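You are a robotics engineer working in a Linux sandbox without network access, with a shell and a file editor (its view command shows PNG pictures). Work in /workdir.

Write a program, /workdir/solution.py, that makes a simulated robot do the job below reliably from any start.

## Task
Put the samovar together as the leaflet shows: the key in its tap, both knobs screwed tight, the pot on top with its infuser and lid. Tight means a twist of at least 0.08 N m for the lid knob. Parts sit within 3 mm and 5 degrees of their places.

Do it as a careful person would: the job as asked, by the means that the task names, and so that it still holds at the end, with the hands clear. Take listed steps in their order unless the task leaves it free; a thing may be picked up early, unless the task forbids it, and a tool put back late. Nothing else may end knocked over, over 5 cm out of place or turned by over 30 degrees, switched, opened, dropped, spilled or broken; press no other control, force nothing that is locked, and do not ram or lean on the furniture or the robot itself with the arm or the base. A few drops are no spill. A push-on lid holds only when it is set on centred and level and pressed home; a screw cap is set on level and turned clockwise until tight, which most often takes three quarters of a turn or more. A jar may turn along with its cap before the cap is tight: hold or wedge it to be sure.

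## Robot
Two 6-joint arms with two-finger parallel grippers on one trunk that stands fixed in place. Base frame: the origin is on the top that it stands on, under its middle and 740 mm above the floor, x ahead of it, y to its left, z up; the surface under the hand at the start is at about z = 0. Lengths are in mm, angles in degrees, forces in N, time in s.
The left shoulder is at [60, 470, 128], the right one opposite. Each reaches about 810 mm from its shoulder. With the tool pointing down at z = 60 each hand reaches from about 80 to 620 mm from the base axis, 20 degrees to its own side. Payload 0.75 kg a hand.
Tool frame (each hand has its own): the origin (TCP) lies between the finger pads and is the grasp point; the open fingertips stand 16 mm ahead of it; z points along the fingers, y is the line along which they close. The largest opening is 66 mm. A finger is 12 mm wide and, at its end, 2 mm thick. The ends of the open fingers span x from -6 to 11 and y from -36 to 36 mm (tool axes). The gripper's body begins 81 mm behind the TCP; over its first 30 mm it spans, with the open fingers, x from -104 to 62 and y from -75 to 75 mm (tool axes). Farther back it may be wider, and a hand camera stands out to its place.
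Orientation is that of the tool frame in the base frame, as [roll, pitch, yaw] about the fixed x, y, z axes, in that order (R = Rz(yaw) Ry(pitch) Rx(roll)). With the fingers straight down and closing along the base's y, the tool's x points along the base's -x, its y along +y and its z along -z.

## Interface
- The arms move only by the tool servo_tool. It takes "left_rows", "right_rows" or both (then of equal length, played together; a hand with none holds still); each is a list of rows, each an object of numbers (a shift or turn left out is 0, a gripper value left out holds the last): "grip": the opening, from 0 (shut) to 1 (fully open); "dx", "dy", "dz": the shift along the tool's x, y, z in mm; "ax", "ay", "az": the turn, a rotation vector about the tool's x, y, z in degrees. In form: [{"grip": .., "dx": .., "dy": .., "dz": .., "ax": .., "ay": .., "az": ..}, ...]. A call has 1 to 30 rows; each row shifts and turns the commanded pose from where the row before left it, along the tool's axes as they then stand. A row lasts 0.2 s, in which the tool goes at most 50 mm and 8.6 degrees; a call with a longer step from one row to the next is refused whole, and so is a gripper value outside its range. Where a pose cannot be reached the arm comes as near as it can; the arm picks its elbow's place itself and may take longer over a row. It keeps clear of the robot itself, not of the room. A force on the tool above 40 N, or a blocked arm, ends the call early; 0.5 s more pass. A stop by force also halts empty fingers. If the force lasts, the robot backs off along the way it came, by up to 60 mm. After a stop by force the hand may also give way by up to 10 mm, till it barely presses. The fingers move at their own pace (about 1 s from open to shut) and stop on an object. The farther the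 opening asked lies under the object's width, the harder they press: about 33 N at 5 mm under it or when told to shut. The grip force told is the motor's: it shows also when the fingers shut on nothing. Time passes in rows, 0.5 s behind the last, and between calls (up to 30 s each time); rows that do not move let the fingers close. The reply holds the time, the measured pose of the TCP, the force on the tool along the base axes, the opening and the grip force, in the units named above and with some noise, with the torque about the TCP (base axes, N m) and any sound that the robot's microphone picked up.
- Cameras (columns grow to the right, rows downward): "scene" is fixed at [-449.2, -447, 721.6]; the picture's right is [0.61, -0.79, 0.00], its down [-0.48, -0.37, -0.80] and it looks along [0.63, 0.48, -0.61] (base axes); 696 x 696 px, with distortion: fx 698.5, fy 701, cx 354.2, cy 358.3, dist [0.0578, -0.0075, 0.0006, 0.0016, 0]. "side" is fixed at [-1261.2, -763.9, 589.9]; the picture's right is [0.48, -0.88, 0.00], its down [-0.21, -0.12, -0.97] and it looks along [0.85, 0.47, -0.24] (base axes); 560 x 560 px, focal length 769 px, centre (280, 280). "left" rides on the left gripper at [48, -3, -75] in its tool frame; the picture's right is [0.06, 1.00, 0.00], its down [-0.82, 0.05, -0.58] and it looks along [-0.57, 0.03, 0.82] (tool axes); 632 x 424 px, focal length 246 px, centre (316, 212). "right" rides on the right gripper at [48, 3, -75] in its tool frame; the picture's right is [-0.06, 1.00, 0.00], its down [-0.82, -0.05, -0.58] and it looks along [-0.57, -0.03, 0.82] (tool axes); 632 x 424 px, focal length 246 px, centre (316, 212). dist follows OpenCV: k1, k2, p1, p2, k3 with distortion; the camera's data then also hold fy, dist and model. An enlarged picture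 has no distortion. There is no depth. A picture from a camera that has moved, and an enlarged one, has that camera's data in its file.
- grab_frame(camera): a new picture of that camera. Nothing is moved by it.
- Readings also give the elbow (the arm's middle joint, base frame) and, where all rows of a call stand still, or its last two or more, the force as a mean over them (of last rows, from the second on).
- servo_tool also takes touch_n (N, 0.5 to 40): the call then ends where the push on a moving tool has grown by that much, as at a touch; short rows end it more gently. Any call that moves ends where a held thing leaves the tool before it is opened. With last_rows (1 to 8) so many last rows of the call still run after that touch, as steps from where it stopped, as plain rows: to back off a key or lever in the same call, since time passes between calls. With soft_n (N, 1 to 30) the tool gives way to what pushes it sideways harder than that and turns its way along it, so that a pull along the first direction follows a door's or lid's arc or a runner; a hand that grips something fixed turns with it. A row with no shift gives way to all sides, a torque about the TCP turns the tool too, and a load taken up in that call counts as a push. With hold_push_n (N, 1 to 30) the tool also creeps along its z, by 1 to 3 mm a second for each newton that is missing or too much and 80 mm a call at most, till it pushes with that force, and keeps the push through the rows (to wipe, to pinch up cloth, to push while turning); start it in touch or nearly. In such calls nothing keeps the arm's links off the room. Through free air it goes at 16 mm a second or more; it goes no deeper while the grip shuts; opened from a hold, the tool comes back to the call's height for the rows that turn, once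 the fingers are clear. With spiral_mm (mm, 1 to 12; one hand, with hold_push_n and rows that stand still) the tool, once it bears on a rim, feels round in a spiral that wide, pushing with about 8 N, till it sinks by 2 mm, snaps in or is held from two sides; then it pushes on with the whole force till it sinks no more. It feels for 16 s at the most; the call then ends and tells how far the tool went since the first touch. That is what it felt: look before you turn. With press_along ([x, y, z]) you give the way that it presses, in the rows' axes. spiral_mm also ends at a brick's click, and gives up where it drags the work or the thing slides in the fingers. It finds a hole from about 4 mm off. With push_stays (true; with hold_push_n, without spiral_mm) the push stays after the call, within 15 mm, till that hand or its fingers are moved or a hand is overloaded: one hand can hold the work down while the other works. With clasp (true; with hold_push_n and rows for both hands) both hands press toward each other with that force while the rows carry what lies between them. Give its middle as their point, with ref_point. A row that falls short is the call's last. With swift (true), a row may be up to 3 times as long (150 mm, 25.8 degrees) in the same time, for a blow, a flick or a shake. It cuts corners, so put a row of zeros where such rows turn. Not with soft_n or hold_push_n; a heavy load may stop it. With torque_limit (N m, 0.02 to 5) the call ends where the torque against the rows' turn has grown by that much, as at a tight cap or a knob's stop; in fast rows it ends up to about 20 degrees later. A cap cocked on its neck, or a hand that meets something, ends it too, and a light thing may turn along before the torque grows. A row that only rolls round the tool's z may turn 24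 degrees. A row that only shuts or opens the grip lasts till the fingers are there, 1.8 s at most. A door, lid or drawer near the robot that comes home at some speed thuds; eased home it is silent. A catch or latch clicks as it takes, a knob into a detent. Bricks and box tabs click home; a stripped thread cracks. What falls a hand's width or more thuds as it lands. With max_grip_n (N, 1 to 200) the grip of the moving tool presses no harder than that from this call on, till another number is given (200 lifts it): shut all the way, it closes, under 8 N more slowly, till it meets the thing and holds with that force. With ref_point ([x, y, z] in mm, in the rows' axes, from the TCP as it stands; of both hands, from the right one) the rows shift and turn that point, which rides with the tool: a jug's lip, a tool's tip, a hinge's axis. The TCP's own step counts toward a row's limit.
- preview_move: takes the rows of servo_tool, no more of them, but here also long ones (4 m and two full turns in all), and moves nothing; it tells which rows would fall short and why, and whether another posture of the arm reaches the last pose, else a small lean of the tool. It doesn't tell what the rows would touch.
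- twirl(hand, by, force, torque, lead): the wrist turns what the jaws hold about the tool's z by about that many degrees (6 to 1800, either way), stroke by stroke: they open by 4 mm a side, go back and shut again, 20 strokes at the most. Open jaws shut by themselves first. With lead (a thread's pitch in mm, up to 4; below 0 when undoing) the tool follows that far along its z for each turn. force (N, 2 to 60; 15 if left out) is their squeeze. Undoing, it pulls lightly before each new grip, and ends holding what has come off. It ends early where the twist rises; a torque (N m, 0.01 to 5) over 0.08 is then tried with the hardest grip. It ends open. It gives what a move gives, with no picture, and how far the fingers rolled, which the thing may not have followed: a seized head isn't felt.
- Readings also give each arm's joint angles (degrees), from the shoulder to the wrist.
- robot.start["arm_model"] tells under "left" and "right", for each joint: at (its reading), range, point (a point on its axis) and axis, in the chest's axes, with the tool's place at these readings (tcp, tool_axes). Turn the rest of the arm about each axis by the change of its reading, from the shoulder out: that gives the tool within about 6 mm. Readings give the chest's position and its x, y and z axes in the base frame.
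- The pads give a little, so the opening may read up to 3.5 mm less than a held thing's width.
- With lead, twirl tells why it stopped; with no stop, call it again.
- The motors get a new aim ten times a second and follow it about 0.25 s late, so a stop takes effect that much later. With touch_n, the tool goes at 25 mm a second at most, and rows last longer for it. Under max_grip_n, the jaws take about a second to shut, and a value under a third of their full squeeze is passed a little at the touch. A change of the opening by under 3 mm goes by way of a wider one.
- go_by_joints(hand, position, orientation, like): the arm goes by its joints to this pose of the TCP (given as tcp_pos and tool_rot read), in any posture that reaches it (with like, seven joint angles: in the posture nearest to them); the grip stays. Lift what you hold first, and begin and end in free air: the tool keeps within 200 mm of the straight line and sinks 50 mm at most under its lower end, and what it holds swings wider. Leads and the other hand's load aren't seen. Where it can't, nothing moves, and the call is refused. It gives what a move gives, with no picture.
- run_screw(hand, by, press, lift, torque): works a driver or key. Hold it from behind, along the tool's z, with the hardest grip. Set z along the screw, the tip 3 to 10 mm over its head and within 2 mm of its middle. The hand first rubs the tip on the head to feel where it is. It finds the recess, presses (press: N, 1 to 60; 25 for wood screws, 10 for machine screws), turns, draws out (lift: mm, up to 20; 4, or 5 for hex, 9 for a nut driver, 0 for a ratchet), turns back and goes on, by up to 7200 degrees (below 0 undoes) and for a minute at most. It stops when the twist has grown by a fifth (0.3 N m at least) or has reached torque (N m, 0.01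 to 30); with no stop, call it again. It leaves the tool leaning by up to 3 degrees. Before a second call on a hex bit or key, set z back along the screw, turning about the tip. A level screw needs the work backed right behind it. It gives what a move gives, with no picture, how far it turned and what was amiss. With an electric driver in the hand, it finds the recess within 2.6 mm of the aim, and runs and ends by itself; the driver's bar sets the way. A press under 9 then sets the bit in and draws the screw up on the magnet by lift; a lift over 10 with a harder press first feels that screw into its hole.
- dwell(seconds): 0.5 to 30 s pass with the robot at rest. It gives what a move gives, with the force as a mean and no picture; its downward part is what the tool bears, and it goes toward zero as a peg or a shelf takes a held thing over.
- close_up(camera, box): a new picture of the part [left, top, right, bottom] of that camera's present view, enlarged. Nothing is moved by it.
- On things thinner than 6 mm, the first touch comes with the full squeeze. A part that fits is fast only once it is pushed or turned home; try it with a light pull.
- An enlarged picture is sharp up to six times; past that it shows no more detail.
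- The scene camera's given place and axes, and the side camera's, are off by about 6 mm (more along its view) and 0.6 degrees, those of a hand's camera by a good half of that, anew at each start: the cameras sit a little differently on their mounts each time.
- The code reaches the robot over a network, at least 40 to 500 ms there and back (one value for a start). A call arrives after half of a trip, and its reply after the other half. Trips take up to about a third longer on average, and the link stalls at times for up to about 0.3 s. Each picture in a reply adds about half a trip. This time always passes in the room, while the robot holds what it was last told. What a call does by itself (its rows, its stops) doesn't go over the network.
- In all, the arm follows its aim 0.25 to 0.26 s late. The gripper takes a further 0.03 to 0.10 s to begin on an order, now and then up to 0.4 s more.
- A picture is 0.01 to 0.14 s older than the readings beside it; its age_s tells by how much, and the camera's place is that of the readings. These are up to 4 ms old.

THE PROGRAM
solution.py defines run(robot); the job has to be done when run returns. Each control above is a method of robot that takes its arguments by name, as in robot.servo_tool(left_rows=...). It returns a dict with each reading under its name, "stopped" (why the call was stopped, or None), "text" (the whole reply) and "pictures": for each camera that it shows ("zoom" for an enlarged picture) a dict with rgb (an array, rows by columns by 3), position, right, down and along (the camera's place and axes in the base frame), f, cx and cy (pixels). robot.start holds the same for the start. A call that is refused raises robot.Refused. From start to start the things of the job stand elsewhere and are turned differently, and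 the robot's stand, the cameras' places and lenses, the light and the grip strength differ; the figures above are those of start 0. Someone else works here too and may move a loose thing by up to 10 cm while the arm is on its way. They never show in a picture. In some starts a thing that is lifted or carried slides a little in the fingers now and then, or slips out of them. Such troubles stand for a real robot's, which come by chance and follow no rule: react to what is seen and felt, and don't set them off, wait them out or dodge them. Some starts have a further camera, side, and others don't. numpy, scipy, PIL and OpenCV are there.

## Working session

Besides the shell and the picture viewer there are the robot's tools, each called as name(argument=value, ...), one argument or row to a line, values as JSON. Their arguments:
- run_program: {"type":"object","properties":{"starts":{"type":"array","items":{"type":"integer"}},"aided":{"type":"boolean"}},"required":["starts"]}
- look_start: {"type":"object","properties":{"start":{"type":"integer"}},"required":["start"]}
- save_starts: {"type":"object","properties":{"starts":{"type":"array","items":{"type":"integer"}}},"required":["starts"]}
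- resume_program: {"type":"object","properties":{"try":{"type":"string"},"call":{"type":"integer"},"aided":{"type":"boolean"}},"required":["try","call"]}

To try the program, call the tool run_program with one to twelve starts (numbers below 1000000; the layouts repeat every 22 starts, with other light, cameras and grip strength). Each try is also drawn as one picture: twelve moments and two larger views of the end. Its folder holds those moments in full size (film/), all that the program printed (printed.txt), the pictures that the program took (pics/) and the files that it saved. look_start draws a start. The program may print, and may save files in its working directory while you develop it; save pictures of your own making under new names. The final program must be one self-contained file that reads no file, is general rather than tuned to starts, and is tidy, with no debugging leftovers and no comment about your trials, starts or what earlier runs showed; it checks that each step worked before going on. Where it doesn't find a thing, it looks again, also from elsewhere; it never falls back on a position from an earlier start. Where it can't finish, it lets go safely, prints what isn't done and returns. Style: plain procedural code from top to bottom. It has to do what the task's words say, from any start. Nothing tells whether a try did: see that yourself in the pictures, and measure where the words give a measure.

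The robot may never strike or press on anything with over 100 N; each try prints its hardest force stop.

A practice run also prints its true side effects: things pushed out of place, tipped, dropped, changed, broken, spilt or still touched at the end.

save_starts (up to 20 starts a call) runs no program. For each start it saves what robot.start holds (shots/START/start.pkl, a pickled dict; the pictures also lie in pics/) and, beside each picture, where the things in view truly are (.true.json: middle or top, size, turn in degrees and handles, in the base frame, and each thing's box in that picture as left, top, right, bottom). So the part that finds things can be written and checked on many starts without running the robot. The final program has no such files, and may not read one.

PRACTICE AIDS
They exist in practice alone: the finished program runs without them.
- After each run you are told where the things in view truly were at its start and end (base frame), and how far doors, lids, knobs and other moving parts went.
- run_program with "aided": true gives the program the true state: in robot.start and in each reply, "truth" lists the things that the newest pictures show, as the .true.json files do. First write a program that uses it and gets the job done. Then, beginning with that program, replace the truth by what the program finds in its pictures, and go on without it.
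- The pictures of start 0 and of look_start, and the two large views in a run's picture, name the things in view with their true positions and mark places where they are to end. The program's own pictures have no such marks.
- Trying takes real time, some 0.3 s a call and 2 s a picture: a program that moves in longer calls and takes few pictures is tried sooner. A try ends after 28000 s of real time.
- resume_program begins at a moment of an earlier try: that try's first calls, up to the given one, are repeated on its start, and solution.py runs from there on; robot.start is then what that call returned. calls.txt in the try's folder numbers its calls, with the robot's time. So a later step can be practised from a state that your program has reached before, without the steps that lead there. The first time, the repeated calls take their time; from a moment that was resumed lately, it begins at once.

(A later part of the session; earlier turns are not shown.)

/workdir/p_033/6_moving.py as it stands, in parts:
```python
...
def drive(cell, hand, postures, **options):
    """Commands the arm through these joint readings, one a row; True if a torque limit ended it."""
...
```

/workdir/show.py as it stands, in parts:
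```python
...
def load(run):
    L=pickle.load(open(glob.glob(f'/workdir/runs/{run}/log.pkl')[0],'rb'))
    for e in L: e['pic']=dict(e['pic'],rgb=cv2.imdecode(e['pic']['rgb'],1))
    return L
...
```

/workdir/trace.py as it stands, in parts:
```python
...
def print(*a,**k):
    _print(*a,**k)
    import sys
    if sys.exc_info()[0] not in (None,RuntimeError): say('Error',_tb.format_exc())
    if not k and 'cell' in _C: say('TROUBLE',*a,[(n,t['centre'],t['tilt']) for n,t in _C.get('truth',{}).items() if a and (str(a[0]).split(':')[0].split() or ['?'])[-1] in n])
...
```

```bash
cd /workdir && cat p/4_belief.py p/1_geometry.py; cat trace.py drop_key.py drop_test.py; cat tr.sh
```

```text
# ---------------------------------------------------------------- the arms' geometry

LINKS = (0, 305.9, 300, 0, 199.75, 0)
AXES = np.eye(3)[[2, 1, 1, 2, 1, 2]]
LOWEST = np.array([-125, -86, 14, -150, 14, -168])
HIGHEST = np.array([125, 76, 160, 150, 121, 168])


def arm_frames(arm, joints):
    """The frames of the six joints by the readings; the last is the tool's."""
    frames, T = [], pose(arm['shoulder'])
    for angle, axis, length in zip(joints, AXES, LINKS):
        frames.append(T @ pose(turn=angle * axis))
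        T = frames[-1] @ pose((0, 0, length))
    return frames


def arm_slopes(frames):
    """Twist of the tool for one degree of each joint."""
    back = inv(frames[-1])
    return np.array([adjoint(back @ frame)[:, 3:] @ axis for frame, axis in zip(frames, AXES)]).T


def arm_joints(arm, T):
    """Joint angles, with elbow and wrist up, that bring the tool to T or stretch toward it."""
    upper, fore = LINKS[1:3]
    x, y, z = T[:3, 3] - LINKS[4] * T[:3, 2] - arm['shoulder']
    elbow = np.arccos(min(1, (x * x + y * y + z * z - upper ** 2 - fore ** 2) / (2 * upper * fore)))
    shoulder = np.arctan2(np.hypot(x, y), z) - np.arctan2(fore * np.sin(elbow), upper + fore * np.cos(elbow))
    waist, shoulder, elbow = np.degrees([np.arctan2(y, x), shoulder, elbow])
    R = (rot((0, 0, waist)) @ rot((0, shoulder + elbow, 0))).T @ T[:3, :3]
    wrist = np.arctan2(R[1, 2], R[0, 2]), np.arccos(np.clip(R[2, 2], -1, 1)), np.arctan2(R[2, 1], -R[2, 0])
    return np.r_[waist, shoulder, elbow, np.degrees(wrist)]


def read_tool(reply, hand):
    turn = Rotation.from_euler('xyz', reply[hand + '_tool_rot'], degrees=True).as_rotvec(degrees=True)
    return pose(reply[hand + '_tcp_pos'], turn)


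def read_camera(picture):
    axes = Rotation.from_matrix(np.array([picture['right'], picture['down'], picture['along']]).T)
    return pose(picture['position'], axes.as_rotvec(degrees=True))


# ---------------------------------------------------------------- what is known, and how well
# Each thing has a pose in its parent's frame and six entries in one common covariance.
# A hand's six entries are the errors of its joint readings.

THINGS = list(PARTS) + [hand + role for hand in HANDS for role in ('', ' stand', ' camera')]
PLAY = spread(0.25, 0.12, 0.2, 0.6, 0.6, 1.2)  # what a push on the hand may change in the joints, unread
FLOOR = np.array([(x, y, 0) for x in range(20, 381, 10) for y in range(-250, 251, 10)], float)  # between the arms
SLOT = {name: slice(6 * i, 6 * i + 6) for i, name in enumerate(THINGS)}


def new_cell(robot):
    cell = dict(robot=robot, reply=robot.start, pose={}, parent={}, doubt=np.zeros((6 * len(THINGS),) * 2),
                lost={}, emptied=[], failed=[], bare=np.zeros(len(FLOOR), bool), task=None, width=0, share=1, mishaps=0)
    for hand in HANDS:
        tool = read_tool(robot.start, hand)
        shoulder = np.add(robot.start['arm_model'][hand]['point'][1], robot.start['chest position'])
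        arm = cell[hand] = dict(shoulder=shoulder, command=tool, error=np.zeros(6), way=np.zeros(6),
                                gap=robot.start[hand + '_finger_gap'], measured=False,
                                mount=inv(tool) @ read_camera(robot.start['pictures'][hand]))
        arm['joints'] = arm_joints(arm, tool)
        loosen(cell, hand, spread(1.5, 1.2, 1.5, 2.5, 2.2, 2.2))
        base = adjoint(pose(shoulder))
        set_thing(cell, hand + ' stand', None, pose(), base @ spread(3, 3, 3, 0.7, 0.7, 0.3) @ base.T)
        set_thing(cell, hand + ' camera', hand, arm['mount'], spread(2.6, 2.6, 5, 0.35, 0.35, 0.35))
    return cell


def set_thing(cell, name, parent, T, doubt):
    cell['pose'][name], cell['parent'][name] = T, parent
    cell['doubt'][SLOT[name]] = 0
    cell['doubt'][:, SLOT[name]] = 0
    loosen(cell, name, doubt)


def loosen(cell, name, doubt):
    cell['doubt'][SLOT[name], SLOT[name]] += doubt


def locate(cell, name):
    """Pose of a thing over the table, and its twist for a change of each entry of the filter."""
    if name is None:
        return pose(), np.zeros((6, len(cell['doubt'])))
    if name in HANDS:
        frames = arm_frames(cell[name], cell[name]['joints'] + cell[name]['error'])
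        parent, T, own = name + ' stand', frames[-1], arm_slopes(frames)
    else:
        parent, T, own = cell['parent'][name], cell['pose'][name], np.eye(6)
    above, slopes = locate(cell, parent)
    slopes = adjoint(inv(T)) @ slopes
    slopes[:, SLOT[name]] += own
    return above @ T, slopes


def where(cell, name):
    return locate(cell, name)[0]


def relative(cell, origin, name):
    """Like locate, but in the frame of another thing."""
    (A, a_slopes), (B, b_slopes) = locate(cell, origin), locate(cell, name)
    return inv(A) @ B, b_slopes - adjoint(inv(B) @ A) @ a_slopes


def hand_over(cell, name, parent, doubt):
    """Makes a thing ride with another parent from where it is now."""
    T, slopes = relative(cell, parent, name)
    change = np.eye(len(cell['doubt']))
    change[SLOT[name]] = slopes
    cell['doubt'] = change @ cell['doubt'] @ change.T
    cell['pose'][name], cell['parent'][name] = T, parent
    loosen(cell, name, doubt)


def learn(cell, slopes, expected, twist, left):
    """Kalman update: a pose with the covariance expected was found off by twist, with the covariance left."""
    gain = cell['doubt'] @ slopes.T @ np.linalg.inv(expected)
    doubt = cell['doubt'] - gain @ (expected - left) @ gain.T
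    cell['doubt'] = (doubt + doubt.T) / 2
    change = gain @ twist
    for name in cell['pose']:
        cell['pose'][name] = twisted(cell['pose'][name], change[SLOT[name]])
    for hand in HANDS:
        cell[hand]['error'] += change[SLOT[hand]]


def note_joints(cell, hand, T):
    """Takes in a reading of the tool; play and sag make the errors drift as the joints move."""
    joints = arm_joints(cell[hand], T)
    travel = np.abs(joints - cell[hand]['joints'])
    loosen(cell, hand, np.diag((np.minimum(travel, 1) * 0.0008 + travel * 0.0003) * (1, 1, 1, 2, 2, 5)))
    cell[hand]['joints'] = joints


def is_known(cell, name):
    return name is None or name in HANDS or (name in cell['pose'] and is_known(cell, cell['parent'][name]))


def parts_known(cell):
    return [name for name in PARTS if is_known(cell, name)]


def rides_on(cell, name, carrier):
    while name is not None and name != carrier:
        name = cell['parent'].get(name)
    return name == carrier


"""Puts the samovar together in the leaflet's order.

The hand cameras find each part by fitting its outline to the picture. One Kalman filter takes in
every fit and keeps the parts' poses, the cameras' mounts and the errors of the arms' readings.
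Each part is gripped, measured in the hand, lowered onto its seat and checked by a further look.
Lengths are in mm, angles in degrees; a pose is a 4 x 4 matrix, a twist is (shift, turn).
"""
from functools import cache
from itertools import takewhile

import cv2
import numpy as np
from scipy.ndimage import gaussian_filter1d
from scipy.sparse.csgraph import dijkstra
from scipy.spatial import ConvexHull
from scipy.spatial.transform import Rotation


# ---------------------------------------------------------------- poses

def rot(turn):
    """Rotation matrix of a rotation vector."""
    return cv2.Rodrigues(np.radians(np.asarray(turn, float)))[0]


def pose(shift=(0, 0, 0), turn=(0, 0, 0)):
    T = np.eye(4)
    T[:3, :3], T[:3, 3] = rot(turn), shift
    return T


def inv(T):
    back = np.eye(4)
    back[:3, :3], back[:3, 3] = T[:3, :3].T, -T[:3, :3].T @ T[:3, 3]
    return back


def twisted(T, twist):
    return T @ pose(twist[:3], twist[3:])


def between(A, B):
    """The twist, in A's axes, that takes A to B."""
    D = inv(A) @ B
    return np.r_[D[:3, 3], Rotation.from_matrix(D[:3, :3]).as_rotvec(degrees=True)]


def adjoint(T):
    """Turns a small twist of the frame T into the same motion told in T's parent frame."""
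    A = np.zeros((6, 6))
    A[:3, :3] = A[3:, 3:] = T[:3, :3]
    A[:3, 3:] = np.radians(np.cross(T[:3, 3], T[:3, :3].T).T)
    return A


def moved(T, points):
    return np.asarray(points, float) @ T[:3, :3].T + T[:3, 3]


def unit(v):
    return v / np.maximum(np.linalg.norm(v, axis=-1, keepdims=True), 1e-9)


def heading(T):
    return np.degrees(np.arctan2(T[1, 0] - T[0, 1], T[0, 0] + T[1, 1]))


def lean(T):
    return round(float(np.degrees(np.arccos(np.clip(T[2, 2], -1, 1)))), 3)


def spread(*sigmas):
    return np.diag(np.square(np.array(sigmas, float)))


def pointing(point, azimuth, tilt):
    """Tool pose with the fingers down, leaning toward the azimuth, the camera on the lower side."""
    return pose(point, (0, 0, azimuth)) @ pose(turn=(0, 180 - tilt, 0))




# ---- development tracing
import pickle as _pk, traceback as _tb
np.set_printoptions(precision=1,suppress=True,linewidth=200)
_LOG=[]; _C={}; _OUT=open('trace.txt','w')
_print=print
def say(*a): _print(f"[{_C.get('n',0)}]",*a,file=_OUT,flush=True)
def _wrap(name,after=None,before=None):
    f=globals()[name]
    def g(*a,**k):
        if before: before(*a,**k)
        r=f(*a,**k)
        if after: after(r,*a,**k)
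        return r
    globals()[name]=g
def _photo(r,cell,hand,*a): _C['pic']=_C.get('pic',-1)+1; r['id']=_C['pic']
def _match(r,cell,hand,picture,name,search=None):
    sh,(sl,ex,tw,left)=r; T=relative(cell,hand+' camera',name)[0]
    sig=float(np.sqrt(tw@np.linalg.inv(ex)@tw)); W=where(cell,name)[:3,:3]
    say(f"  see {hand} {name} #{len(_LOG)} share {sh:.2f} sig {sig:.1f} d",W@tw[:3],W@tw[3:],'search' if search is not None else '')
    view=inv(where(cell,hand+' camera'))
    _LOG.append(dict(hand=hand,name=name,pid=picture['id'],pic=dict(picture,rgb=cv2.imencode('.jpg',picture['rgb'],[1,97,cv2.IMWRITE_JPEG_SAMPLING_FACTOR,cv2.IMWRITE_JPEG_SAMPLING_FACTOR_444])[1]),T=T,fit=twisted(T,tw),expected=ex,share=sh,search=search,parent=dict(cell['parent']),truth=dict(_C.get('truth',{})),call=_C.get('n',0),
        poses={n:view@where(cell,n) for n in parts_known(cell)+list(HANDS)},view=view,gaps={h:cell[h]['gap'] for h in HANDS},joints=cell[hand]['joints'].copy(),way=cell[hand]['way'].copy()))
_wrap('photo',_photo); _wrap('match_part',_match)
_wrap('look',lambda r,c,h,n,*a: r is None and say('  unseen',h,n))
_wrap('look_at_fingers',lambda r,c,h: say('fingers',h,r,between(c[h]['mount'],c['pose'][h+' camera'])))
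_wrap('confirm',lambda r,c,h,n,p: say('confirm',h,n,r,p[:3,3],round(lean(p)),(where(c,n)[:3,3],round(heading(where(c,n)),1),'lean',round(lean(where(c,n)),1),_tr(n)) if r else ''))
def _tr(n): return [(t['centre'],t['tilt']) for k,t in _C.get('truth',{}).items() if n.split()[-1] in k and (n!='lid' or k=='samovar lid')]
def _plan(r,c,h,n): say('plan',h,n,None) if r is None else say('plan',h,n,'tilt',round(np.degrees(np.arctan2(-r[2,0],-r[2,2]))),'tool',round(180-lean(where(c,n)@r)),'joints',joints_for(c,h,where(c,n)@r))
_wrap('plan_grip',_plan); _wrap('plan_pinch',_plan)
_wrap('plan_rest',lambda r,c,h,n,g,t: len(t)>1 and r is not None and say('REST',h,n,r[:3,3],'lean',round(lean(r)),'joints',joints_for(c,h,r@g)))
_wrap('plan_turn',lambda r,c,h,n,g: r is not None and say('turn',h,n,round(heading(r)),'joints',joints_for(c,h,seat_of(c,n)@r@g)))
_wrap('travel',lambda r,c,h,g: say('travel',h,g[:3,3],'miss',between(where(c,h),g)))
_wrap('settle',lambda r,c,h,g,p,*a: say('settle',_C['n']-_C['n0'],'miss',between(where(c,h)@p,g)),lambda *a:_C.update(n0=_C['n']))
_wrap('set_gap',lambda r,c,h,g: say('gap',h,round(g,1),c[h]['gap'],c['reply'][h+'_gripper_force']))
def _steer(r,c,h,m,p):
    if _C.get('seat') is not None: say('   low',between(_C['seat'],where(c,h)@p),c['reply'][h+'_mean force'])
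_wrap('steer',_steer)
_wrap('lower',lambda r,*a:(_C.update(seat=None),say('lowered',round(r,1))),lambda c,h,n,s,*a,**k:_C.update(seat=s))
_cs=is_seated
def is_seated(c,h,n,rise):
    try: return _cs(c,h,n,rise)
    finally:
        if n in c['pose']: say('SEAT',n,between(seat_of(c,n),where(c,n))[[0,1,2,5]],'lean',round(lean(where(c,n)),1),'lidyaw',round(heading(c['pose']['lid']),1),'TRUTH',' '.join(f"{k.split()[-1][:5]}:{t['centre'][0]:.0f},{t['centre'][1]:.0f},{t['foot_top_z'][0]:.0f}/{t['yaw']:.0f}/{t['tilt']}" for k,t in _C.get('truth',{}).items() if t['centre'][2]>90 and 'leaflet' not in k))
_wrap('new_cell',lambda r,rb:_C.update(cell=r))
_DR=[]
def _tk(c):
    T=_C.get('truth',{}); k=[t for n,t in T.items() if 'knob' in n and t['centre'][2]>150]; h=where(c,c['task'][0])[:3,3]
    k=min(k,key=lambda t:np.linalg.norm(t['centre']-h)) if k else dict(yaw=0)
    return f"lid {T['samovar lid']['yaw']-T['brass samovar']['yaw']:.0f} knob {(k['yaw']-T['samovar lid']['yaw'])%360:.0f}" if 'samovar lid' in T else ''
def _drive(r,c,h,ps,**k):
    a=c[h]; rp=c['reply']; _DR.append(dict(call=_C['n'],hand=h,n=len(ps),cmd=arm_joints(a,a['command']),q=a['joints'].copy(),way=a['way'].copy(),err=a['error'].copy(),f=rp.get(h+'_mean force',rp[h+'_ft_force']),tq=rp[h+'_wrist_torque'],t=rp.get('t')))
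    if _C.get('rolling'): say('ROLL' if k else 'roll','STOP' if r else '',round(a['joints'][5],1),round(twist_felt(c,h),3),'fz',round(_DR[-1]['f'][2]),_tk(c))
_wrap('drive',_drive)
_wrap('roll_on',lambda r,*a:_C.update(rolling=0),lambda *a:_C.update(rolling=1))
_wrap('let_go',lambda r,c,h,n:_C.update(rolling=0))
_wrap('is_on_stud',lambda r,c,h,n: say('STUD',r,between(seat_of(c,n),where(c,n))[:3],round(lean(where(c,n)),1)))
_wrap('measure_over_seat',lambda r,c,h,n: say('surprise',round(r,1)))
def _line(tag,c):
    B=inv(where(c,'body')); T=_C.get('truth',{}); b=T.get('brass samovar'); out=[]
    for n,k in (('lid','samovar lid'),('crown','samovar crown'),('pot','flowered samovar pot'),('infuser','tea infuser'),('pot lid','china pot lid')):
        if rides_on(c,n,'body'):
            X=B@where(c,n); s=f"{n} {X[0,3]:.1f},{X[1,3]:.1f}"+(f"/{heading(X):.1f}" if PARTS[n]['symmetry'] else '')
            if b and k in T:
                d=moved(inv(pose((*b['centre'][:2],0),(0,0,b['yaw']))@pose((0,36.3,0))),T[k]['centre'])-(n=='pot',0,0)
                s+=f" ({d[0]:.1f},{d[1]:.1f}"+(f"/{T[k]['yaw']-b['yaw']:.0f}" if PARTS[n]['symmetry'] else '')+')'
            out.append(s)
    say(tag,' | '.join(out))
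_wrap('look_over',lambda r,c,m,h: _line(f'LINE {m} {r}',c))
_wrap('out_of_line',lambda r,c,m: _C.get('nudging') and _line('  nudge',c))
_wrap('nudge',lambda r,*a:_C.update(nudging=0),lambda *a:_C.update(nudging=1))
def print(*a,**k):
    _print(*a,**k)
    import sys
    if sys.exc_info()[0] not in (None,RuntimeError): say('Error',_tb.format_exc())
    if not k and 'cell' in _C: say('TROUBLE',*a,[(n,t['centre'],t['tilt']) for n,t in _C.get('truth',{}).items() if a and (str(a[0]).split(':')[0].split() or ['?'])[-1] in n])
_run=run
class _Spy:
    def __init__(s,r): s.r=r; s.start=r.start; s.Refused=r.Refused
    def __getattr__(s,k):
        def f(**a):
            _C['n']=_C.get('n',0)+1; r=getattr(s.r,k)(**a)
            T=_C.setdefault('truth',{}); new=r.get('truth') or []
            if any(t['name']=='lid knob' for t in new): [T.pop(n) for n in list(T) if 'knob' in n]
            for i,t in enumerate(new): T[t['name']+(str(i) if t['name']=='lid knob' else '')]=t
            odd=[l for l in r['text'].split('\n') if not l.startswith(('t:','left_','right_','chest ','left joints allow','right joints allow')) and 'f, cx and cy' not in l and l.strip()]
            if (r['stopped'] or odd) and k!='grab_frame': say('!!',k,r['stopped'],odd)
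            if k=='twirl': say('twirl',a,r[a['hand']+'_tcp_pos'],r[a['hand']+'_tool_rot'],r[a['hand']+'_finger_gap'])
            return r
        return f
def run(robot):
    try: _run(_Spy(robot))
    except Exception: say(_tb.format_exc()); print(_tb.format_exc()[-300:])
    c=_C['cell']; say('END',{n:(where(c,n)[:3,3].round(1).tolist(),round(heading(where(c,n)),1)) for n in parts_known(c)},[c[h]['error'] for h in HANDS])
    _pk.dump(_LOG,open('log.pkl','wb')); _pk.dump(_DR,open('drive.pkl','wb'))


# ---- development only: lets the key fall on its holder
STEPS=STEPS[:1]
_DROP={}
_bh,_at=bring_home,attempt
def bring_home(cell,hand,name,turn):
    if not _DROP:
        st=cell['robot'].start; _DROP.update(rng=np.random.default_rng(int(abs(st['left_tcp_pos'][0]*10+st['right_tcp_pos'][1]*1000))+_SEED),left=_N)
    if _DROP['left']:
        _DROP['left']-=1; rng=_DROP['rng']; G=inv(cell['pose'][name]); H=where(cell,'holder')[:3,3]; cyl=obstacles(cell,hand,[name])
        off=np.r_[unit(rng.normal(size=2))*rng.uniform(4,12),rng.uniform(30,50)]; lean_=pose(turn=np.r_[rng.normal(size=2)*6,0])
        Ts=[pose(H+off)@lean_@pose(turn=(0,0,a)) for a in range(0,360,15)]
        T=max(Ts,key=lambda T:grip_merit(cell,hand,name,T,G,20,cyl)+rng.uniform(0,4))
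        travel(cell,hand,T@G)
        set_gap(cell,hand,open_gap(name,cell['width'])); say('DROP',name,where(cell,name)[:3,3])
        raise RuntimeError('DROPPED')
    _bh(cell,hand,name,turn)
def attempt(cell,step,name,tries):
    ok=_at(cell,step,name,tries+2*(tries>3)); say('STEP',name,ok)
    return ok
_fp=find_part
def find_part(cell,name):
    try: _fp(cell,name)
    except RuntimeError:
        _DROP['nf']=_DROP.get('nf',0)+1
        if _DROP['nf']>=1: STEPS.clear(); globals()['survey']=lambda *a:None
        raise
_SEED,_N=1,3


# ---- development only: lets chosen parts fall during their carry
STEPS=[s for s in STEPS if s[0] is fit_part]
_DROP={}
_bh,_tv,_at=bring_home,travel,attempt
def bring_home(cell,hand,name,turn):
    if not _DROP:
        st=cell['robot'].start; rng=_DROP['rng']=np.random.default_rng(int(abs(st['left_tcp_pos'][0]*10+st['right_tcp_pos'][1]*1000))+_SEED)
        for n,p in _ODDS.items(): _DROP[n]=rng.uniform()<p
    if _DROP.get(name):
        _DROP[name]=False; real=drive; got=[]
        globals()['drive']=lambda c,h,ps,**k: got.extend(ps)
        try: travel(cell,hand,pose((0,0,PARTS[name]['entry']+25))@seat_of(cell,name)@turn@inv(cell['pose'][name]))
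        finally: globals()['drive']=real
        k=int(_DROP['rng'].uniform(0,_UPTO)*(len(got)-3))+1; drive(cell,hand,got[:k]+[got[k-1]])
        set_gap(cell,hand,open_gap(name,cell['width'])); say('DROP',name,k,len(got),where(cell,name)[:3,3])
        raise RuntimeError('DROPPED')
    _bh(cell,hand,name,turn)
def attempt(cell,step,name,tries):
    ok=_at(cell,step,name,min(tries,6)); say('STEP',name,ok)
    return ok or name in('key','left knob','right knob','pot lid')
_SEED,_UPTO=1,0.42
_ODDS={'key':1,'left knob':.6,'right knob':.6,'crown':.6,'pot':.7,'infuser':.8,'pot lid':1}
#!/bin/bash
# brief trace: tr.sh RUN START [regex] [width]
grep -E "SEAT|TROUBLE|lowered|!!|Error|${3:-XXXX}" runs/$1_start$2/trace.txt | grep -v "the torque grew" | cut -c1-${4:-200} | head -60
```

```bash
cd /workdir && ls runs | sed 's/_start.*//' | sort | uniq -c | tr '\n' ' '; echo; ls runs/*/drive.pkl | sed 's/_start.*//' | sort | uniq -c | tr '\n' ' '; echo; grep -n -B14 -A3 "TROUBLE" runs/034_start182/trace.txt | grep -v " see " | cut -c1-170 | sed -n 60,130p
```

```text
      1 003       1 004       1 005       1 006       1 007       6 008       3 009       2 010       1 011       1 012       1 013       1 014       1 015       1 016       1 017       2 018      12 019       1 020      12 021      10 022       4 023       1 024       1 025      12 026      12 027       5 028      12 029      12 030       8 031      12 032      12 033       6 034 
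     12 runs/021       7 runs/022       4 runs/023       1 runs/024       1 runs/025      12 runs/026      12 runs/027       5 runs/028      12 runs/029      12 runs/030       8 runs/031       6 runs/034 
1032-[569] settle 0 miss [-0.3 -0.1  3.1 -0.  -0.9  0.1]
1033-[570] !! servo_tool None ['stops so far: 1, the hardest at 48 N']
1034-[571] !! servo_tool None ['stops so far: 1, the hardest at 48 N']
1035-[572] !! servo_tool stopped in row 2 (left hand): the force on the tool passed its limit at 45 N (the readings are from after the stop); the commanded pose is now th
1036:[572] TROUBLE key: stopped in row 2 (left hand): the force on the tool passed its limit at 45 N (the readings are from after the stop); the commanded pose is now the
1037-[573] !! servo_tool None ['stops so far: 2, the hardest at 48 N']
1038-[573] gap left 45.6 45.2 0.7
1039-[574] !! servo_tool None ['stops so far: 2, the hardest at 48 N']
--
1041-[575] !! servo_tool None ['stops so far: 2, the hardest at 48 N']
1042-[575] travel left [ 31.4 280.7  76.5] miss [ 1.5  0.1  1.9  0.   0.6 -0. ]
1043-[576] !! servo_tool None ['stops so far: 2, the hardest at 48 N']
1044-[576] gap left 45.6 45.2 0.1
1047-[579] !! servo_tool None ['stops so far: 2, the hardest at 48 N']
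1048-[579] settle 1 miss [ 0.3  0.3  7.3  0.   0.2 -0. ]
1049-[580] !! servo_tool None ['stops so far: 2, the hardest at 48 N']
1051-[581] settle 0 miss [ 0.4 -0.2  4.6  0.2  0.1  0.1]
1052-[582] !! servo_tool None ['stops so far: 2, the hardest at 48 N']
1053-[583] !! servo_tool None ['stops so far: 2, the hardest at 48 N']
1054-[584] !! servo_tool stopped in row 1 (left hand): the force on the tool passed its limit at 43 N (the readings are from after the stop); the commanded pose is now th
1055:[584] TROUBLE key: stopped in row 1 (left hand): the force on the tool passed its limit at 43 N (the readings are from after the stop); the commanded pose is now the
1056-[585] !! servo_tool None ['stops so far: 3, the hardest at 48 N']
1057-[585] gap left 45.6 45.2 0.1
1058-[586] !! servo_tool None ['stops so far: 3, the hardest at 48 N']
1059-[586] plan left key tilt -110 tool 12 joints [-102.1    1.2  134.4    6.    54.9    5.2]
1060-[587] !! servo_tool None ['stops so far: 3, the hardest at 48 N']
1061-[587] travel left [ 31.5 280.5  76.5] miss [ 1.1 -0.2  1.6 -0.1  0.6 -0.1]
1062-[588] !! servo_tool None ['stops so far: 3, the hardest at 48 N']
1063-[588] gap left 45.6 45.2 0.0
1066-[591] !! servo_tool None ['stops so far: 3, the hardest at 48 N']
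1067-[591] settle 1 miss [0.6 0.4 7.2 0.  0.1 0. ]
1068-[592] !! servo_tool None ['stops so far: 3, the hardest at 48 N']
1070-[593] settle 0 miss [ 0.7 -0.4  5.3  0.2 -0.  -0.1]
1071-[594] !! servo_tool None ['stops so far: 3, the hardest at 48 N']
1072-[595] !! servo_tool stopped in row 3 (left hand): the force on the tool passed its limit at 40 N (the readings are from after the stop); the commanded pose is now th
1073:[595] TROUBLE key: stopped in row 3 (left hand): the force on the tool passed its limit at 40 N (the readings are from after the stop); the commanded pose is now the
1074-[596] !! servo_tool None ['stops so far: 4, the hardest at 48 N']
1075-[596] gap left 45.6 45.1 0.5
1076-[597] !! servo_tool None ['stops so far: 4, the hardest at 48 N']
1077-[597] plan left key tilt -110 tool 12 joints [-102.1    1.2  134.4    5.9   54.9    5.2]
1078-[598] !! servo_tool None ['stops so far: 4, the hardest at 48 N']
1079-[598] travel left [ 31.5 280.5  76.5] miss [ 1.2 -0.2  2.2 -0.1  0.6  0. ]
1080-[599] !! servo_tool None ['stops so far: 4, the hardest at 48 N']
1081-[599] gap left 45.6 45.1 0.0
1084-[602] !! servo_tool None ['stops so far: 4, the hardest at 48 N']
1085-[602] settle 1 miss [ 1.   0.3  7.1 -0.   0.2  0.4]
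1086-[603] !! servo_tool None ['stops so far: 4, the hardest at 48 N']
1088-[604] settle 0 miss [-0.3  0.1  4.4  0.1  0.1 -0.1]
1089-[605] !! servo_tool None ['stops so far: 4, the hardest at 48 N']
1090-[606] !! servo_tool stopped in row 3 (left hand): the force on the tool passed its limit at 42 N (the readings are from after the stop); the commanded pose is now th
1091:[606] TROUBLE key: stopped in row 3 (left hand): the force on the tool passed its limit at 42 N (the readings are from after the stop); the commanded pose is now the
1092-[607] !! servo_tool None ['stops so far: 5, the hardest at 48 N']
1093-[607] gap left 45.6 45.1 0.2
1094-[608] !! servo_tool None ['stops so far: 5, the hardest at 48 N']
1095-[608] plan left key tilt -110 tool 12 joints [-102.1    1.2  134.4    5.9   54.9    5.3]
1096-[609] !! servo_tool None ['stops so far: 5, the hardest at 48 N']
1097-[609] travel left [ 31.6 280.5  76.5] miss [ 1.2  0.2  2.4 -0.   0.6  0.1]
1098-[610] !! servo_tool None ['stops so far: 5, the hardest at 48 N']
1099-[610] gap left 45.6 45.1 0.1
1102-[613] !! servo_tool None ['stops so far: 5, the hardest at 48 N']
1103-[613] settle 1 miss [0.7 0.2 7.1 0.  0.5 0.2]
1104-[614] !! servo_tool None ['stops so far: 5, the hardest at 48 N']
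1106-[615] settle 0 miss [ 0.7 -0.1  4.6 -0.  -0.5  0. ]
1107-[616] !! servo_tool None ['stops so far: 5, the hardest at 48 N']
1108-[617] !! servo_tool stopped in row 3 (left hand): the force on the tool passed its limit at 42 N (the readings are from after the stop); the commanded pose is now th
1109:[617] TROUBLE key: stopped in row 3 (left hand): the force on the tool passed its limit at 42 N (the readings are from after the stop); the commanded pose is now the
1110-[617] STEP key False
1111-[618] !! servo_tool None ['stops so far: 6, the hardest at 48 N']
1112-[618] gap left 45.6 45.0 0.5
1113-[619] !! servo_tool None ['stops so far: 6, the hardest at 48 N']
1114-[620] !! servo_tool None ['stops so far: 6, the hardest at 48 N']
```

```bash
cd /workdir && python - <<'E'
import json,glob
f=sorted(glob.glob('shots/0/*scene*.true.json')+glob.glob('shots/0/pics/*scene*.true.json'))[0]
d=json.load(open(f))
for t in (d if isinstance(d,list) else d.get('things',d)):
    print({k:v for k,v in t.items() if k in('name','centre','size','yaw','foot_top_z')})
E
cat mock.py | head -120
```

```text
{'name': 'brass samovar', 'centre': [208.0, 15.0, 92.0], 'size': [223.0, 231.0, 183.0], 'yaw': -90.0, 'foot_top_z': [0.0, 183.0]}
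{'name': 'tap key', 'centre': [74.0, 215.0, 38.0], 'size': [34.0, 20.0, 59.0], 'yaw': -86.0, 'foot_top_z': [8.0, 67.0]}
{'name': 'samovar lid', 'centre': [220.0, 279.0, 26.0], 'size': [146.0, 146.0, 43.0], 'yaw': -86.0, 'foot_top_z': [4.0, 47.0]}
{'name': 'samovar crown', 'centre': [93.0, -288.0, 24.0], 'size': [81.0, 81.0, 40.0], 'yaw': -86.0, 'foot_top_z': [4.0, 44.0]}
{'name': 'flowered samovar pot', 'centre': [253.0, -244.0, 44.0], 'size': [154.0, 89.0, 80.0], 'yaw': -86.0, 'foot_top_z': [4.0, 84.0]}
{'name': 'tea infuser', 'centre': [142.0, -191.0, 26.0], 'size': [54.0, 54.0, 44.0], 'yaw': -86.0, 'foot_top_z': [4.0, 49.0]}
{'name': 'china pot lid', 'centre': [183.0, -315.0, 21.0], 'size': [55.0, 55.0, 33.0], 'yaw': -86.0, 'foot_top_z': [4.0, 37.0]}
{'name': 'lid knob', 'centre': [82.0, 330.0, 18.0], 'size': [22.0, 22.0, 28.0], 'yaw': -86.0, 'foot_top_z': [4.0, 32.0]}
{'name': 'lid knob', 'centre': [85.0, 275.0, 18.0], 'size': [22.0, 22.0, 28.0], 'yaw': -86.0, 'foot_top_z': [4.0, 32.0]}
{'name': 'samovar leaflet', 'centre': [488.0, 320.0, 133.0], 'size': [420.0, 193.0, 265.0], 'yaw': -104.0, 'foot_top_z': [0.0, 265.0]}
{'name': 'green tray', 'centre': [170.0, 276.0, 15.0], 'size': [210.0, 290.0, 30.0], 'yaw': -86.0, 'foot_top_z': [0.0, 30.0]}
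{'name': 'green tray', 'centre': [171.0, -248.0, 7.0], 'size': [210.0, 290.0, 13.0], 'yaw': -86.0, 'foot_top_z': [0.0, 13.0]}
"""logic-only mock: perfect arm, fits from ground truth. usage: mock.py start [event:call_or_name ...]"""
import os,sys,pickle,glob,json,time
os.environ['OPENBLAS_NUM_THREADS']='1'
D=os.environ.get('MD','/tmp/mock'); os.makedirs(D,exist_ok=True); os.chdir(D)
exec(compile(open('/workdir/solution.py').read(),'solution.py','exec'))
TN={'pot':'flowered samovar pot','pot lid':'china pot lid','crown':'samovar crown','infuser':'tea infuser','left knob':'lid knob','right knob':'lid knob','lid':'samovar lid','key':'tap key','body':'brass samovar'}
S=int(sys.argv[1]); EV=[a.split(':') for a in sys.argv[2:]]
st=pickle.load(open(f'/workdir/shots/{S}/start.pkl','rb')); tr={}
for f in glob.glob(f'/workdir/shots/{S}/pics/*.true.json'):
    for t in json.load(open(f))['things']: tr[(t['name'],tuple(t['centre']))]=t
W={n:sorted([pose(t['centre'][:2]+[t['foot_top_z'][0]+.2*(n!='body')],(0,0,t['yaw']))@pose((0,35 if n=='body' else 0,0)) for t in tr.values() if t['name']==TN[n]],key=lambda T:T[1,3])[-1 if n=='left knob' else 0] for n in TN}
def tw(n): return W['body']@pose(PARTS['tap']['seat']) if n=='tap' else W[n]
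def seats(n):
    return [pose(moved(tw(PARTS[n]['support']),PARTS[m]['seat'])) for m in (['left knob','right knob'] if 'knob' in n else [n])]
class Mock:
    class Refused(Exception): pass
    def __init__(s):
        s.start=st; s.cmd={h:read_tool(st,h) for h in HANDS}; s.T=dict(s.cmd); s.gap=dict(left=66.2,right=66.2); s.held={}; s.t=0; s.turn={}; s.q={}; s.n=0; s.pics=0
        s.mount={h:inv(s.T[h])@read_camera(st['pictures'][h]) for h in HANDS}
    def reply(s,stopped=None,f=0,tq=0.04,still=True):
        r=dict(stopped=stopped,text='',pictures={})
        for h in HANDS:
            r[h+'_tcp_pos']=s.T[h][:3,3].tolist(); r[h+'_tool_rot']=Rotation.from_matrix(s.T[h][:3,:3]).as_euler('xyz',degrees=True).tolist()
            r[h+'_finger_gap']=s.gap[h]; r[h+'_gripper_force']=0; r[h+'_ft_force']=[0,0,f]; r[h+'_wrist_torque']=[0,0,tq]
            if still and not stopped: r[h+'_mean force']=[0,0,f]
        return r
    def pic(s,h):
        C=s.T[h]@s.mount[h]; s.pics+=1; s.cam=C
        return dict(st['pictures'][h],position=C[:3,3],right=C[:3,0],down=C[:3,1],along=C[:3,2],C=C)
    def grab_frame(s,camera): return dict(s.reply(),pictures={camera:s.pic(camera)})
    def close_up(s,camera,box):
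        assert 0<=box[0]<box[2]<=632 and 0<=box[1]<box[3]<=424,box
        return dict(stopped=None,text='',pictures={'zoom':s.pic(camera)})
    def dwell(s,seconds): return s.reply()
    def servo_tool(s,**a):
        h='left' if 'left_rows' in a else 'right'; rows=a[h+'_rows']; assert 1<=len(rows)<=30; f=0; tq=.04; s.t+=.6; s.n+=1
        for k,row in enumerate(rows):
            d=np.array([row.get(c,0) for c in ('dx','dy','dz','ax','ay','az')]); s.t+=.2
            if np.linalg.norm(d[:3])>50 or np.linalg.norm(d[3:])>(24 if abs(d[:5]).max()<1e-9 else 8.6): raise s.Refused(f'step {d}')
            s.cmd[h]=twisted(s.cmd[h],d); A=_C['cell'][h]; qc=arm_joints(A,s.cmd[h]); s.q[h]=np.clip(s.q.get(h,qc),qc-SLACK/2,qc+SLACK/2); s.T[h]=arm_frames(A,s.q[h])[-1]
            if 'grip' in row:
                g=row['grip']*66.3; s.t+=.6
                if h in s.held and g>s.gap[h]:
                    n=s.held.pop(h)[0]
                    if moved(W[n],corners_of(n))[:,2].min()<20:
                        l=lean(W[n]); m=moved(W[n],middle_of(n)[0]); az=np.degrees(np.arctan2(W[n][1,2],W[n][0,2]))+90
                        if l<max(PARTS[n]['rights'],5)+2: W[n]=pose((*W[n][:2,3],8.2 if n=='key' else 4.2),(0,0,heading(W[n])))
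                        else: W[n]=resting(n,pose(turn=(0,0,az))@pose(turn=(min(np.abs(PARTS[n]['lies']),key=lambda x:abs(x-l)),0,0)),(*m[:2],4.2),corners_of(n))
                    if n=='infuser' and W[n][2,3]>200: W[n][2,3]=seats(n)[0][2,3]
                if g<5 and h not in s.held:
                    for n in TN:
                        if n!='body':
                            p=moved(inv(W[n]),moved(s.T[h],PARTS[n]['pad'])); gp=PARTS[n]['grip']
                            if np.hypot(np.hypot(*p[:2])-abs(gp[1]),p[2]-gp[2])<(5 if lean(W[n])<20 else 50): s.held[h]=(n,inv(s.T[h])@W[n],W[n].copy())
                s.gap[h]=width_at(s.held[h][0],inv(s.held[h][1]))-1 if h in s.held else g
            if h in s.held:
                n,G,W0=s.held[h]; P=s.T[h]@G
                on=[Q for Q in seats(n) if np.linalg.norm(P[:2,3]-Q[:2,3])<3]
                if 'knob' in n and on and P[2,3]<on[0][2,3]+5 and abs(d[5])>.5:
                    s.turn[n]=s.turn.get(n,0)+d[5]; tq=.04+max(0,s.turn[n]-1440)*.02
                    if 'torque_limit' in a and tq>.11: s.turn[n]-=4; W['lid']=W['lid']@pose(turn=(0,0,-1)); return s.reply('the torque grew by the amount asked')
                if on:
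                    low=on[0][2,3]+(3*('knob' in n)+11*(n=='infuser'))*max(0,1-s.turn.get(n,0)/1440)
                    if P[2,3]<low or s.turn.get(n): f=(low-P[2,3])*2; up=pose((0,0,low-P[2,3])); P=up@P; s.T[h]=up@s.T[h]
                low=moved(P,corners_of(n))[:,2].min()
                if low<4.2: up=pose((0,0,4.2-low)); P=up@P; s.T[h]=up@s.T[h]; f=(4.2-low)*2
                W[n]=P
                for e in EV:
                    if (e[1]==n or e[1]=='knob' and 'knob' in n) and P[2,3]>W0[2,3]+70 and e[0] in('drop','side','flip','lose','slide'):
                        EV.remove(e)
                        if e[0]=='slide': s.held[h]=(n,pose((1,0,2),(0,5,0))@G,W0); break
                        del s.held[h]; s.gap[h]=0; r=PARTS[n]['size']
                        W[n]={'drop':pose((W0[0,3]+20,W0[1,3]-10*SIDE[h],4.2),(0,0,heading(W0)+30)),'lose':pose((0,0,-700)),
                              'side':resting(n,pose(turn=(0,0,float(e[3])))@pose(turn=(float(e[2]),0,0)),(*([float(x) for x in e[4:6]] or (W0[0,3]+30*(n=='key'),W0[1,3]-40*(n=='key'))),4.2),corners_of(n)) if e[0]=='side' else 0}[e[0]]
                        return s.reply('the held thing left the tool')
            for e in EV:
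                if e[0]=='move' and np.linalg.norm(s.T[h][:3,3]-W[e[1]][:3,3])<(260 if e[1]=='body' else 130) and (e[1]!='body' or h in s.held):
                    EV.remove(e); M=pose((float(e[2]),float(e[3]),0))
                    for n in TN:
                        if n==e[1] or (e[1]=='body' and W[n][2,3]>60 and n not in [x[0] for x in s.held.values()]): W[n]=M@W[n]
        return s.reply(None,f,tq,abs(d).max()<1e-6)
R=Mock()
def cands(shape): return [n for n in list(TN)+['tap'] if PARTS[n]['shape'][0] is shape[0]]
def fit(picture,shape,T,doubt,screens,search=None):
    if 'lines' in shape[0]: return np.zeros(6),doubt*.1,.9
    if shape[0] is HOLDER: return np.zeros(6),doubt,.7
    best=None
    for n in cands(shape):
        X=inv(picture['C'])@tw(n); sym=PARTS[n]['symmetry']
        k=np.arange(0,360,sym or 2); t=min((between(T,X@pose(turn=(0,0,a))) for a in k),key=lambda t:np.linalg.norm(t[3:]))
        if not sym: t[5]=0
        if best is None or np.linalg.norm(t[:3])<np.linalg.norm(best[:3]): best=t
    if np.linalg.norm(best[:3])>12 or np.linalg.norm(best[3:])>15: return np.zeros(6),doubt,.1
    Rm=np.linalg.inv(spread(.1,.1,.1,.1,.1,.1 if sym else 1e3)); left=np.linalg.inv(np.linalg.inv(doubt)+Rm)
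    return left@Rm@best,left,.7
def likely_poses(cell,hand,picture,name,squares):
    out=[]
    for n in cands(PARTS[name]['shape']):
        p=moved(inv(picture['C']),W[n][:3,3]) if 'C' in picture else None
        if p is None: return []
        if (lean(W[n])<10 or name in cell['lost']) and -5<W[n][2,3]<70 and in_view(picture,p[None],())[0] and np.linalg.norm(p)<250+3*PARTS[name]['size'] and all(np.linalg.norm(where(cell,o)[:3,3]-W[n][:3,3])>15 for o in parts_known(cell) if o!='holder'): out.append(W[n].copy() if lean(W[n])>10 else pose(W[n][:3,3]))
    return out
def likely_headings(cell,hand,picture,name,search): return [heading(W[name])]
def rest_on_floor(*a): pass
if os.path.exists('/workdir/mock_extra.py'): exec(open('/workdir/mock_extra.py').read())
if os.environ.get('ONLY'):
    n=EV[0][1].replace('knob','left knob'); order=[m for st_,m in STEPS if st_ is fit_part]; _pp=prepare
    STEPS[:]=[(fit_part,n)]
    def prepare(c):
        new='body' not in c['pose']; _pp(c)
        for m in order[:order.index(n)]*new:
            if 'knob' in m and 'knob' in n: continue
            k=min((k for k in TN if TN[k]==TN[m]),key=lambda k:np.linalg.norm(W[k][:3,3]-where(c,m)[:3,3]))
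            c['emptied'].append((PARTS[m]['size'],(*W[k][:2,3],4.2)))
            if m=='key': set_thing(c,'holder',None,where(c,m),np.eye(6))
            set_thing(c,m,PARTS[m]['support'],pose(PARTS[m]['seat']),np.eye(6)*.1); W[k]=tw(PARTS[m]['support'])@pose(PARTS[m]['seat'])
t=time.time(); run(R)
print('calls',R.n,'pics',R.pics,'sim',round(R.t),'cpu',round(time.time()-t),[n for n in W if n!='body' and min(np.linalg.norm(W[n][:3,3]-Q[:3,3]) for Q in seats(n))>3.5],EV)
```

```bash
cd /workdir && cat > t37.py <<'E'
import pickle,glob,re,numpy as np
rows=[];fin=[]
for d in sorted(glob.glob('runs/02[6-9]_start*')+glob.glob('runs/03[014]_start*')):
    try: D=pickle.load(open(d+'/drive.pkl','rb'))
    except Exception: continue
    byc={x['call']:x for x in D}; calls=sorted(byc)
    L=open(d+'/trace.txt').read().split('\n')
    for i,l in enumerate(L):
        m=re.match(r'\[(\d+)\] settle (\d+) miss \[(.*)\]',l)
        if not m: continue
        n,k=int(m[1]),int(m[2])
        cs=[c for c in calls if n-k<=c<=n]
        if not cs: continue
        F=np.array([byc[c]['f'] for c in cs]); 
        rows.append((np.linalg.norm(F,axis=1).max(),F[:,2].max(),d,n,k))
        nxt=[x for x in L[i+1:i+4] if ' gap ' in x]
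        if nxt and re.search(r'gap \w+ 0 ',nxt[0]) and nxt[0].startswith(f'[{n+1}]'):
            prev=[c for c in calls if c<cs[0]][-1]
            fin.append((F[:,2].max(),F[:,2].max()-byc[prev]['f'][2],np.linalg.norm(F,axis=1).max(),d,n,k))
A=np.array([r[:2] for r in rows]); print(len(A),'norm pct',np.percentile(A[:,0],[50,90,99,99.9]),'fz',np.percentile(A[:,1],[50,90,99,99.9]))
for r in sorted(rows,key=lambda r:-r[0])[:14]: print(np.round(r[:2],1),r[2:])
A=np.array([r[:3] for r in fin]); print(len(A),np.percentile(A,[50,90,99,99.9],axis=0).round(1))
for r in sorted(fin,key=lambda r:-r[0])[:12]: print(np.round(r[:3],1),r[3:])
E
python t37.py
```

```text
3294 norm pct [ 5.10312158 14.42775796 17.82192116 19.96804306] fz [3.48    4.877   7.5207  9.62726]
[30.3 30.1] ('runs/034_start182', 246, 10)
[22.  21.6] ('runs/034_start184', 94, 10)
[20.7  7.5] ('runs/026_start16', 494, 8)
[20.  -4.2] ('runs/026_start16', 481, 4)
[ 19.9 -13.4] ('runs/029_start100', 630, 1)
[19.4 -9. ] ('runs/029_start102', 300, 1)
[ 19.1 -13.2] ('runs/027_start28', 494, 1)
[19.  7.] ('runs/026_start18', 422, 7)
[19.   6.2] ('runs/026_start10', 314, 5)
[18.9  1.4] ('runs/031_start176', 623, 2)
[18.8  7.3] ('runs/026_start10', 460, 10)
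[18.7  4. ] ('runs/030_start122', 164, 3)
[18.6  7.3] ('runs/028_start16', 353, 2)
[18.6  6.9] ('runs/029_start100', 389, 2)
1116 [[ 3.9  0.5  4.9]
 [ 4.6  4.4 13.4]
 [ 5.8  8.6 16.7]
 [20.6 17.4 21.5]]
[30.1 26.8 30.3] ('runs/034_start182', 246, 10)
[21.6 18.2 22. ] ('runs/034_start184', 94, 10)
[13.2 10.7 15.2] ('runs/031_start171', 574, 10)
[ 6.5  2.8 12.9] ('runs/028_start36', 971, 8)
[ 6.3  2.3 17.1] ('runs/030_start122', 240, 10)
[ 6.3 -0.4 18.2] ('runs/026_start16', 344, 10)
[ 6.3 -0.5 16.9] ('runs/026_start12', 320, 2)
[ 6.2  1.7 13.6] ('runs/028_start36', 714, 7)
[ 6.1 -1.2 18. ] ('runs/028_start16', 356, 2)
[ 6.   9.5 17.6] ('runs/030_start126', 364, 5)
[ 6.   0.6 17.6] ('runs/029_start100', 394, 4)
[ 5.8  5.3 17.2] ('runs/028_start16', 404, 9)
```

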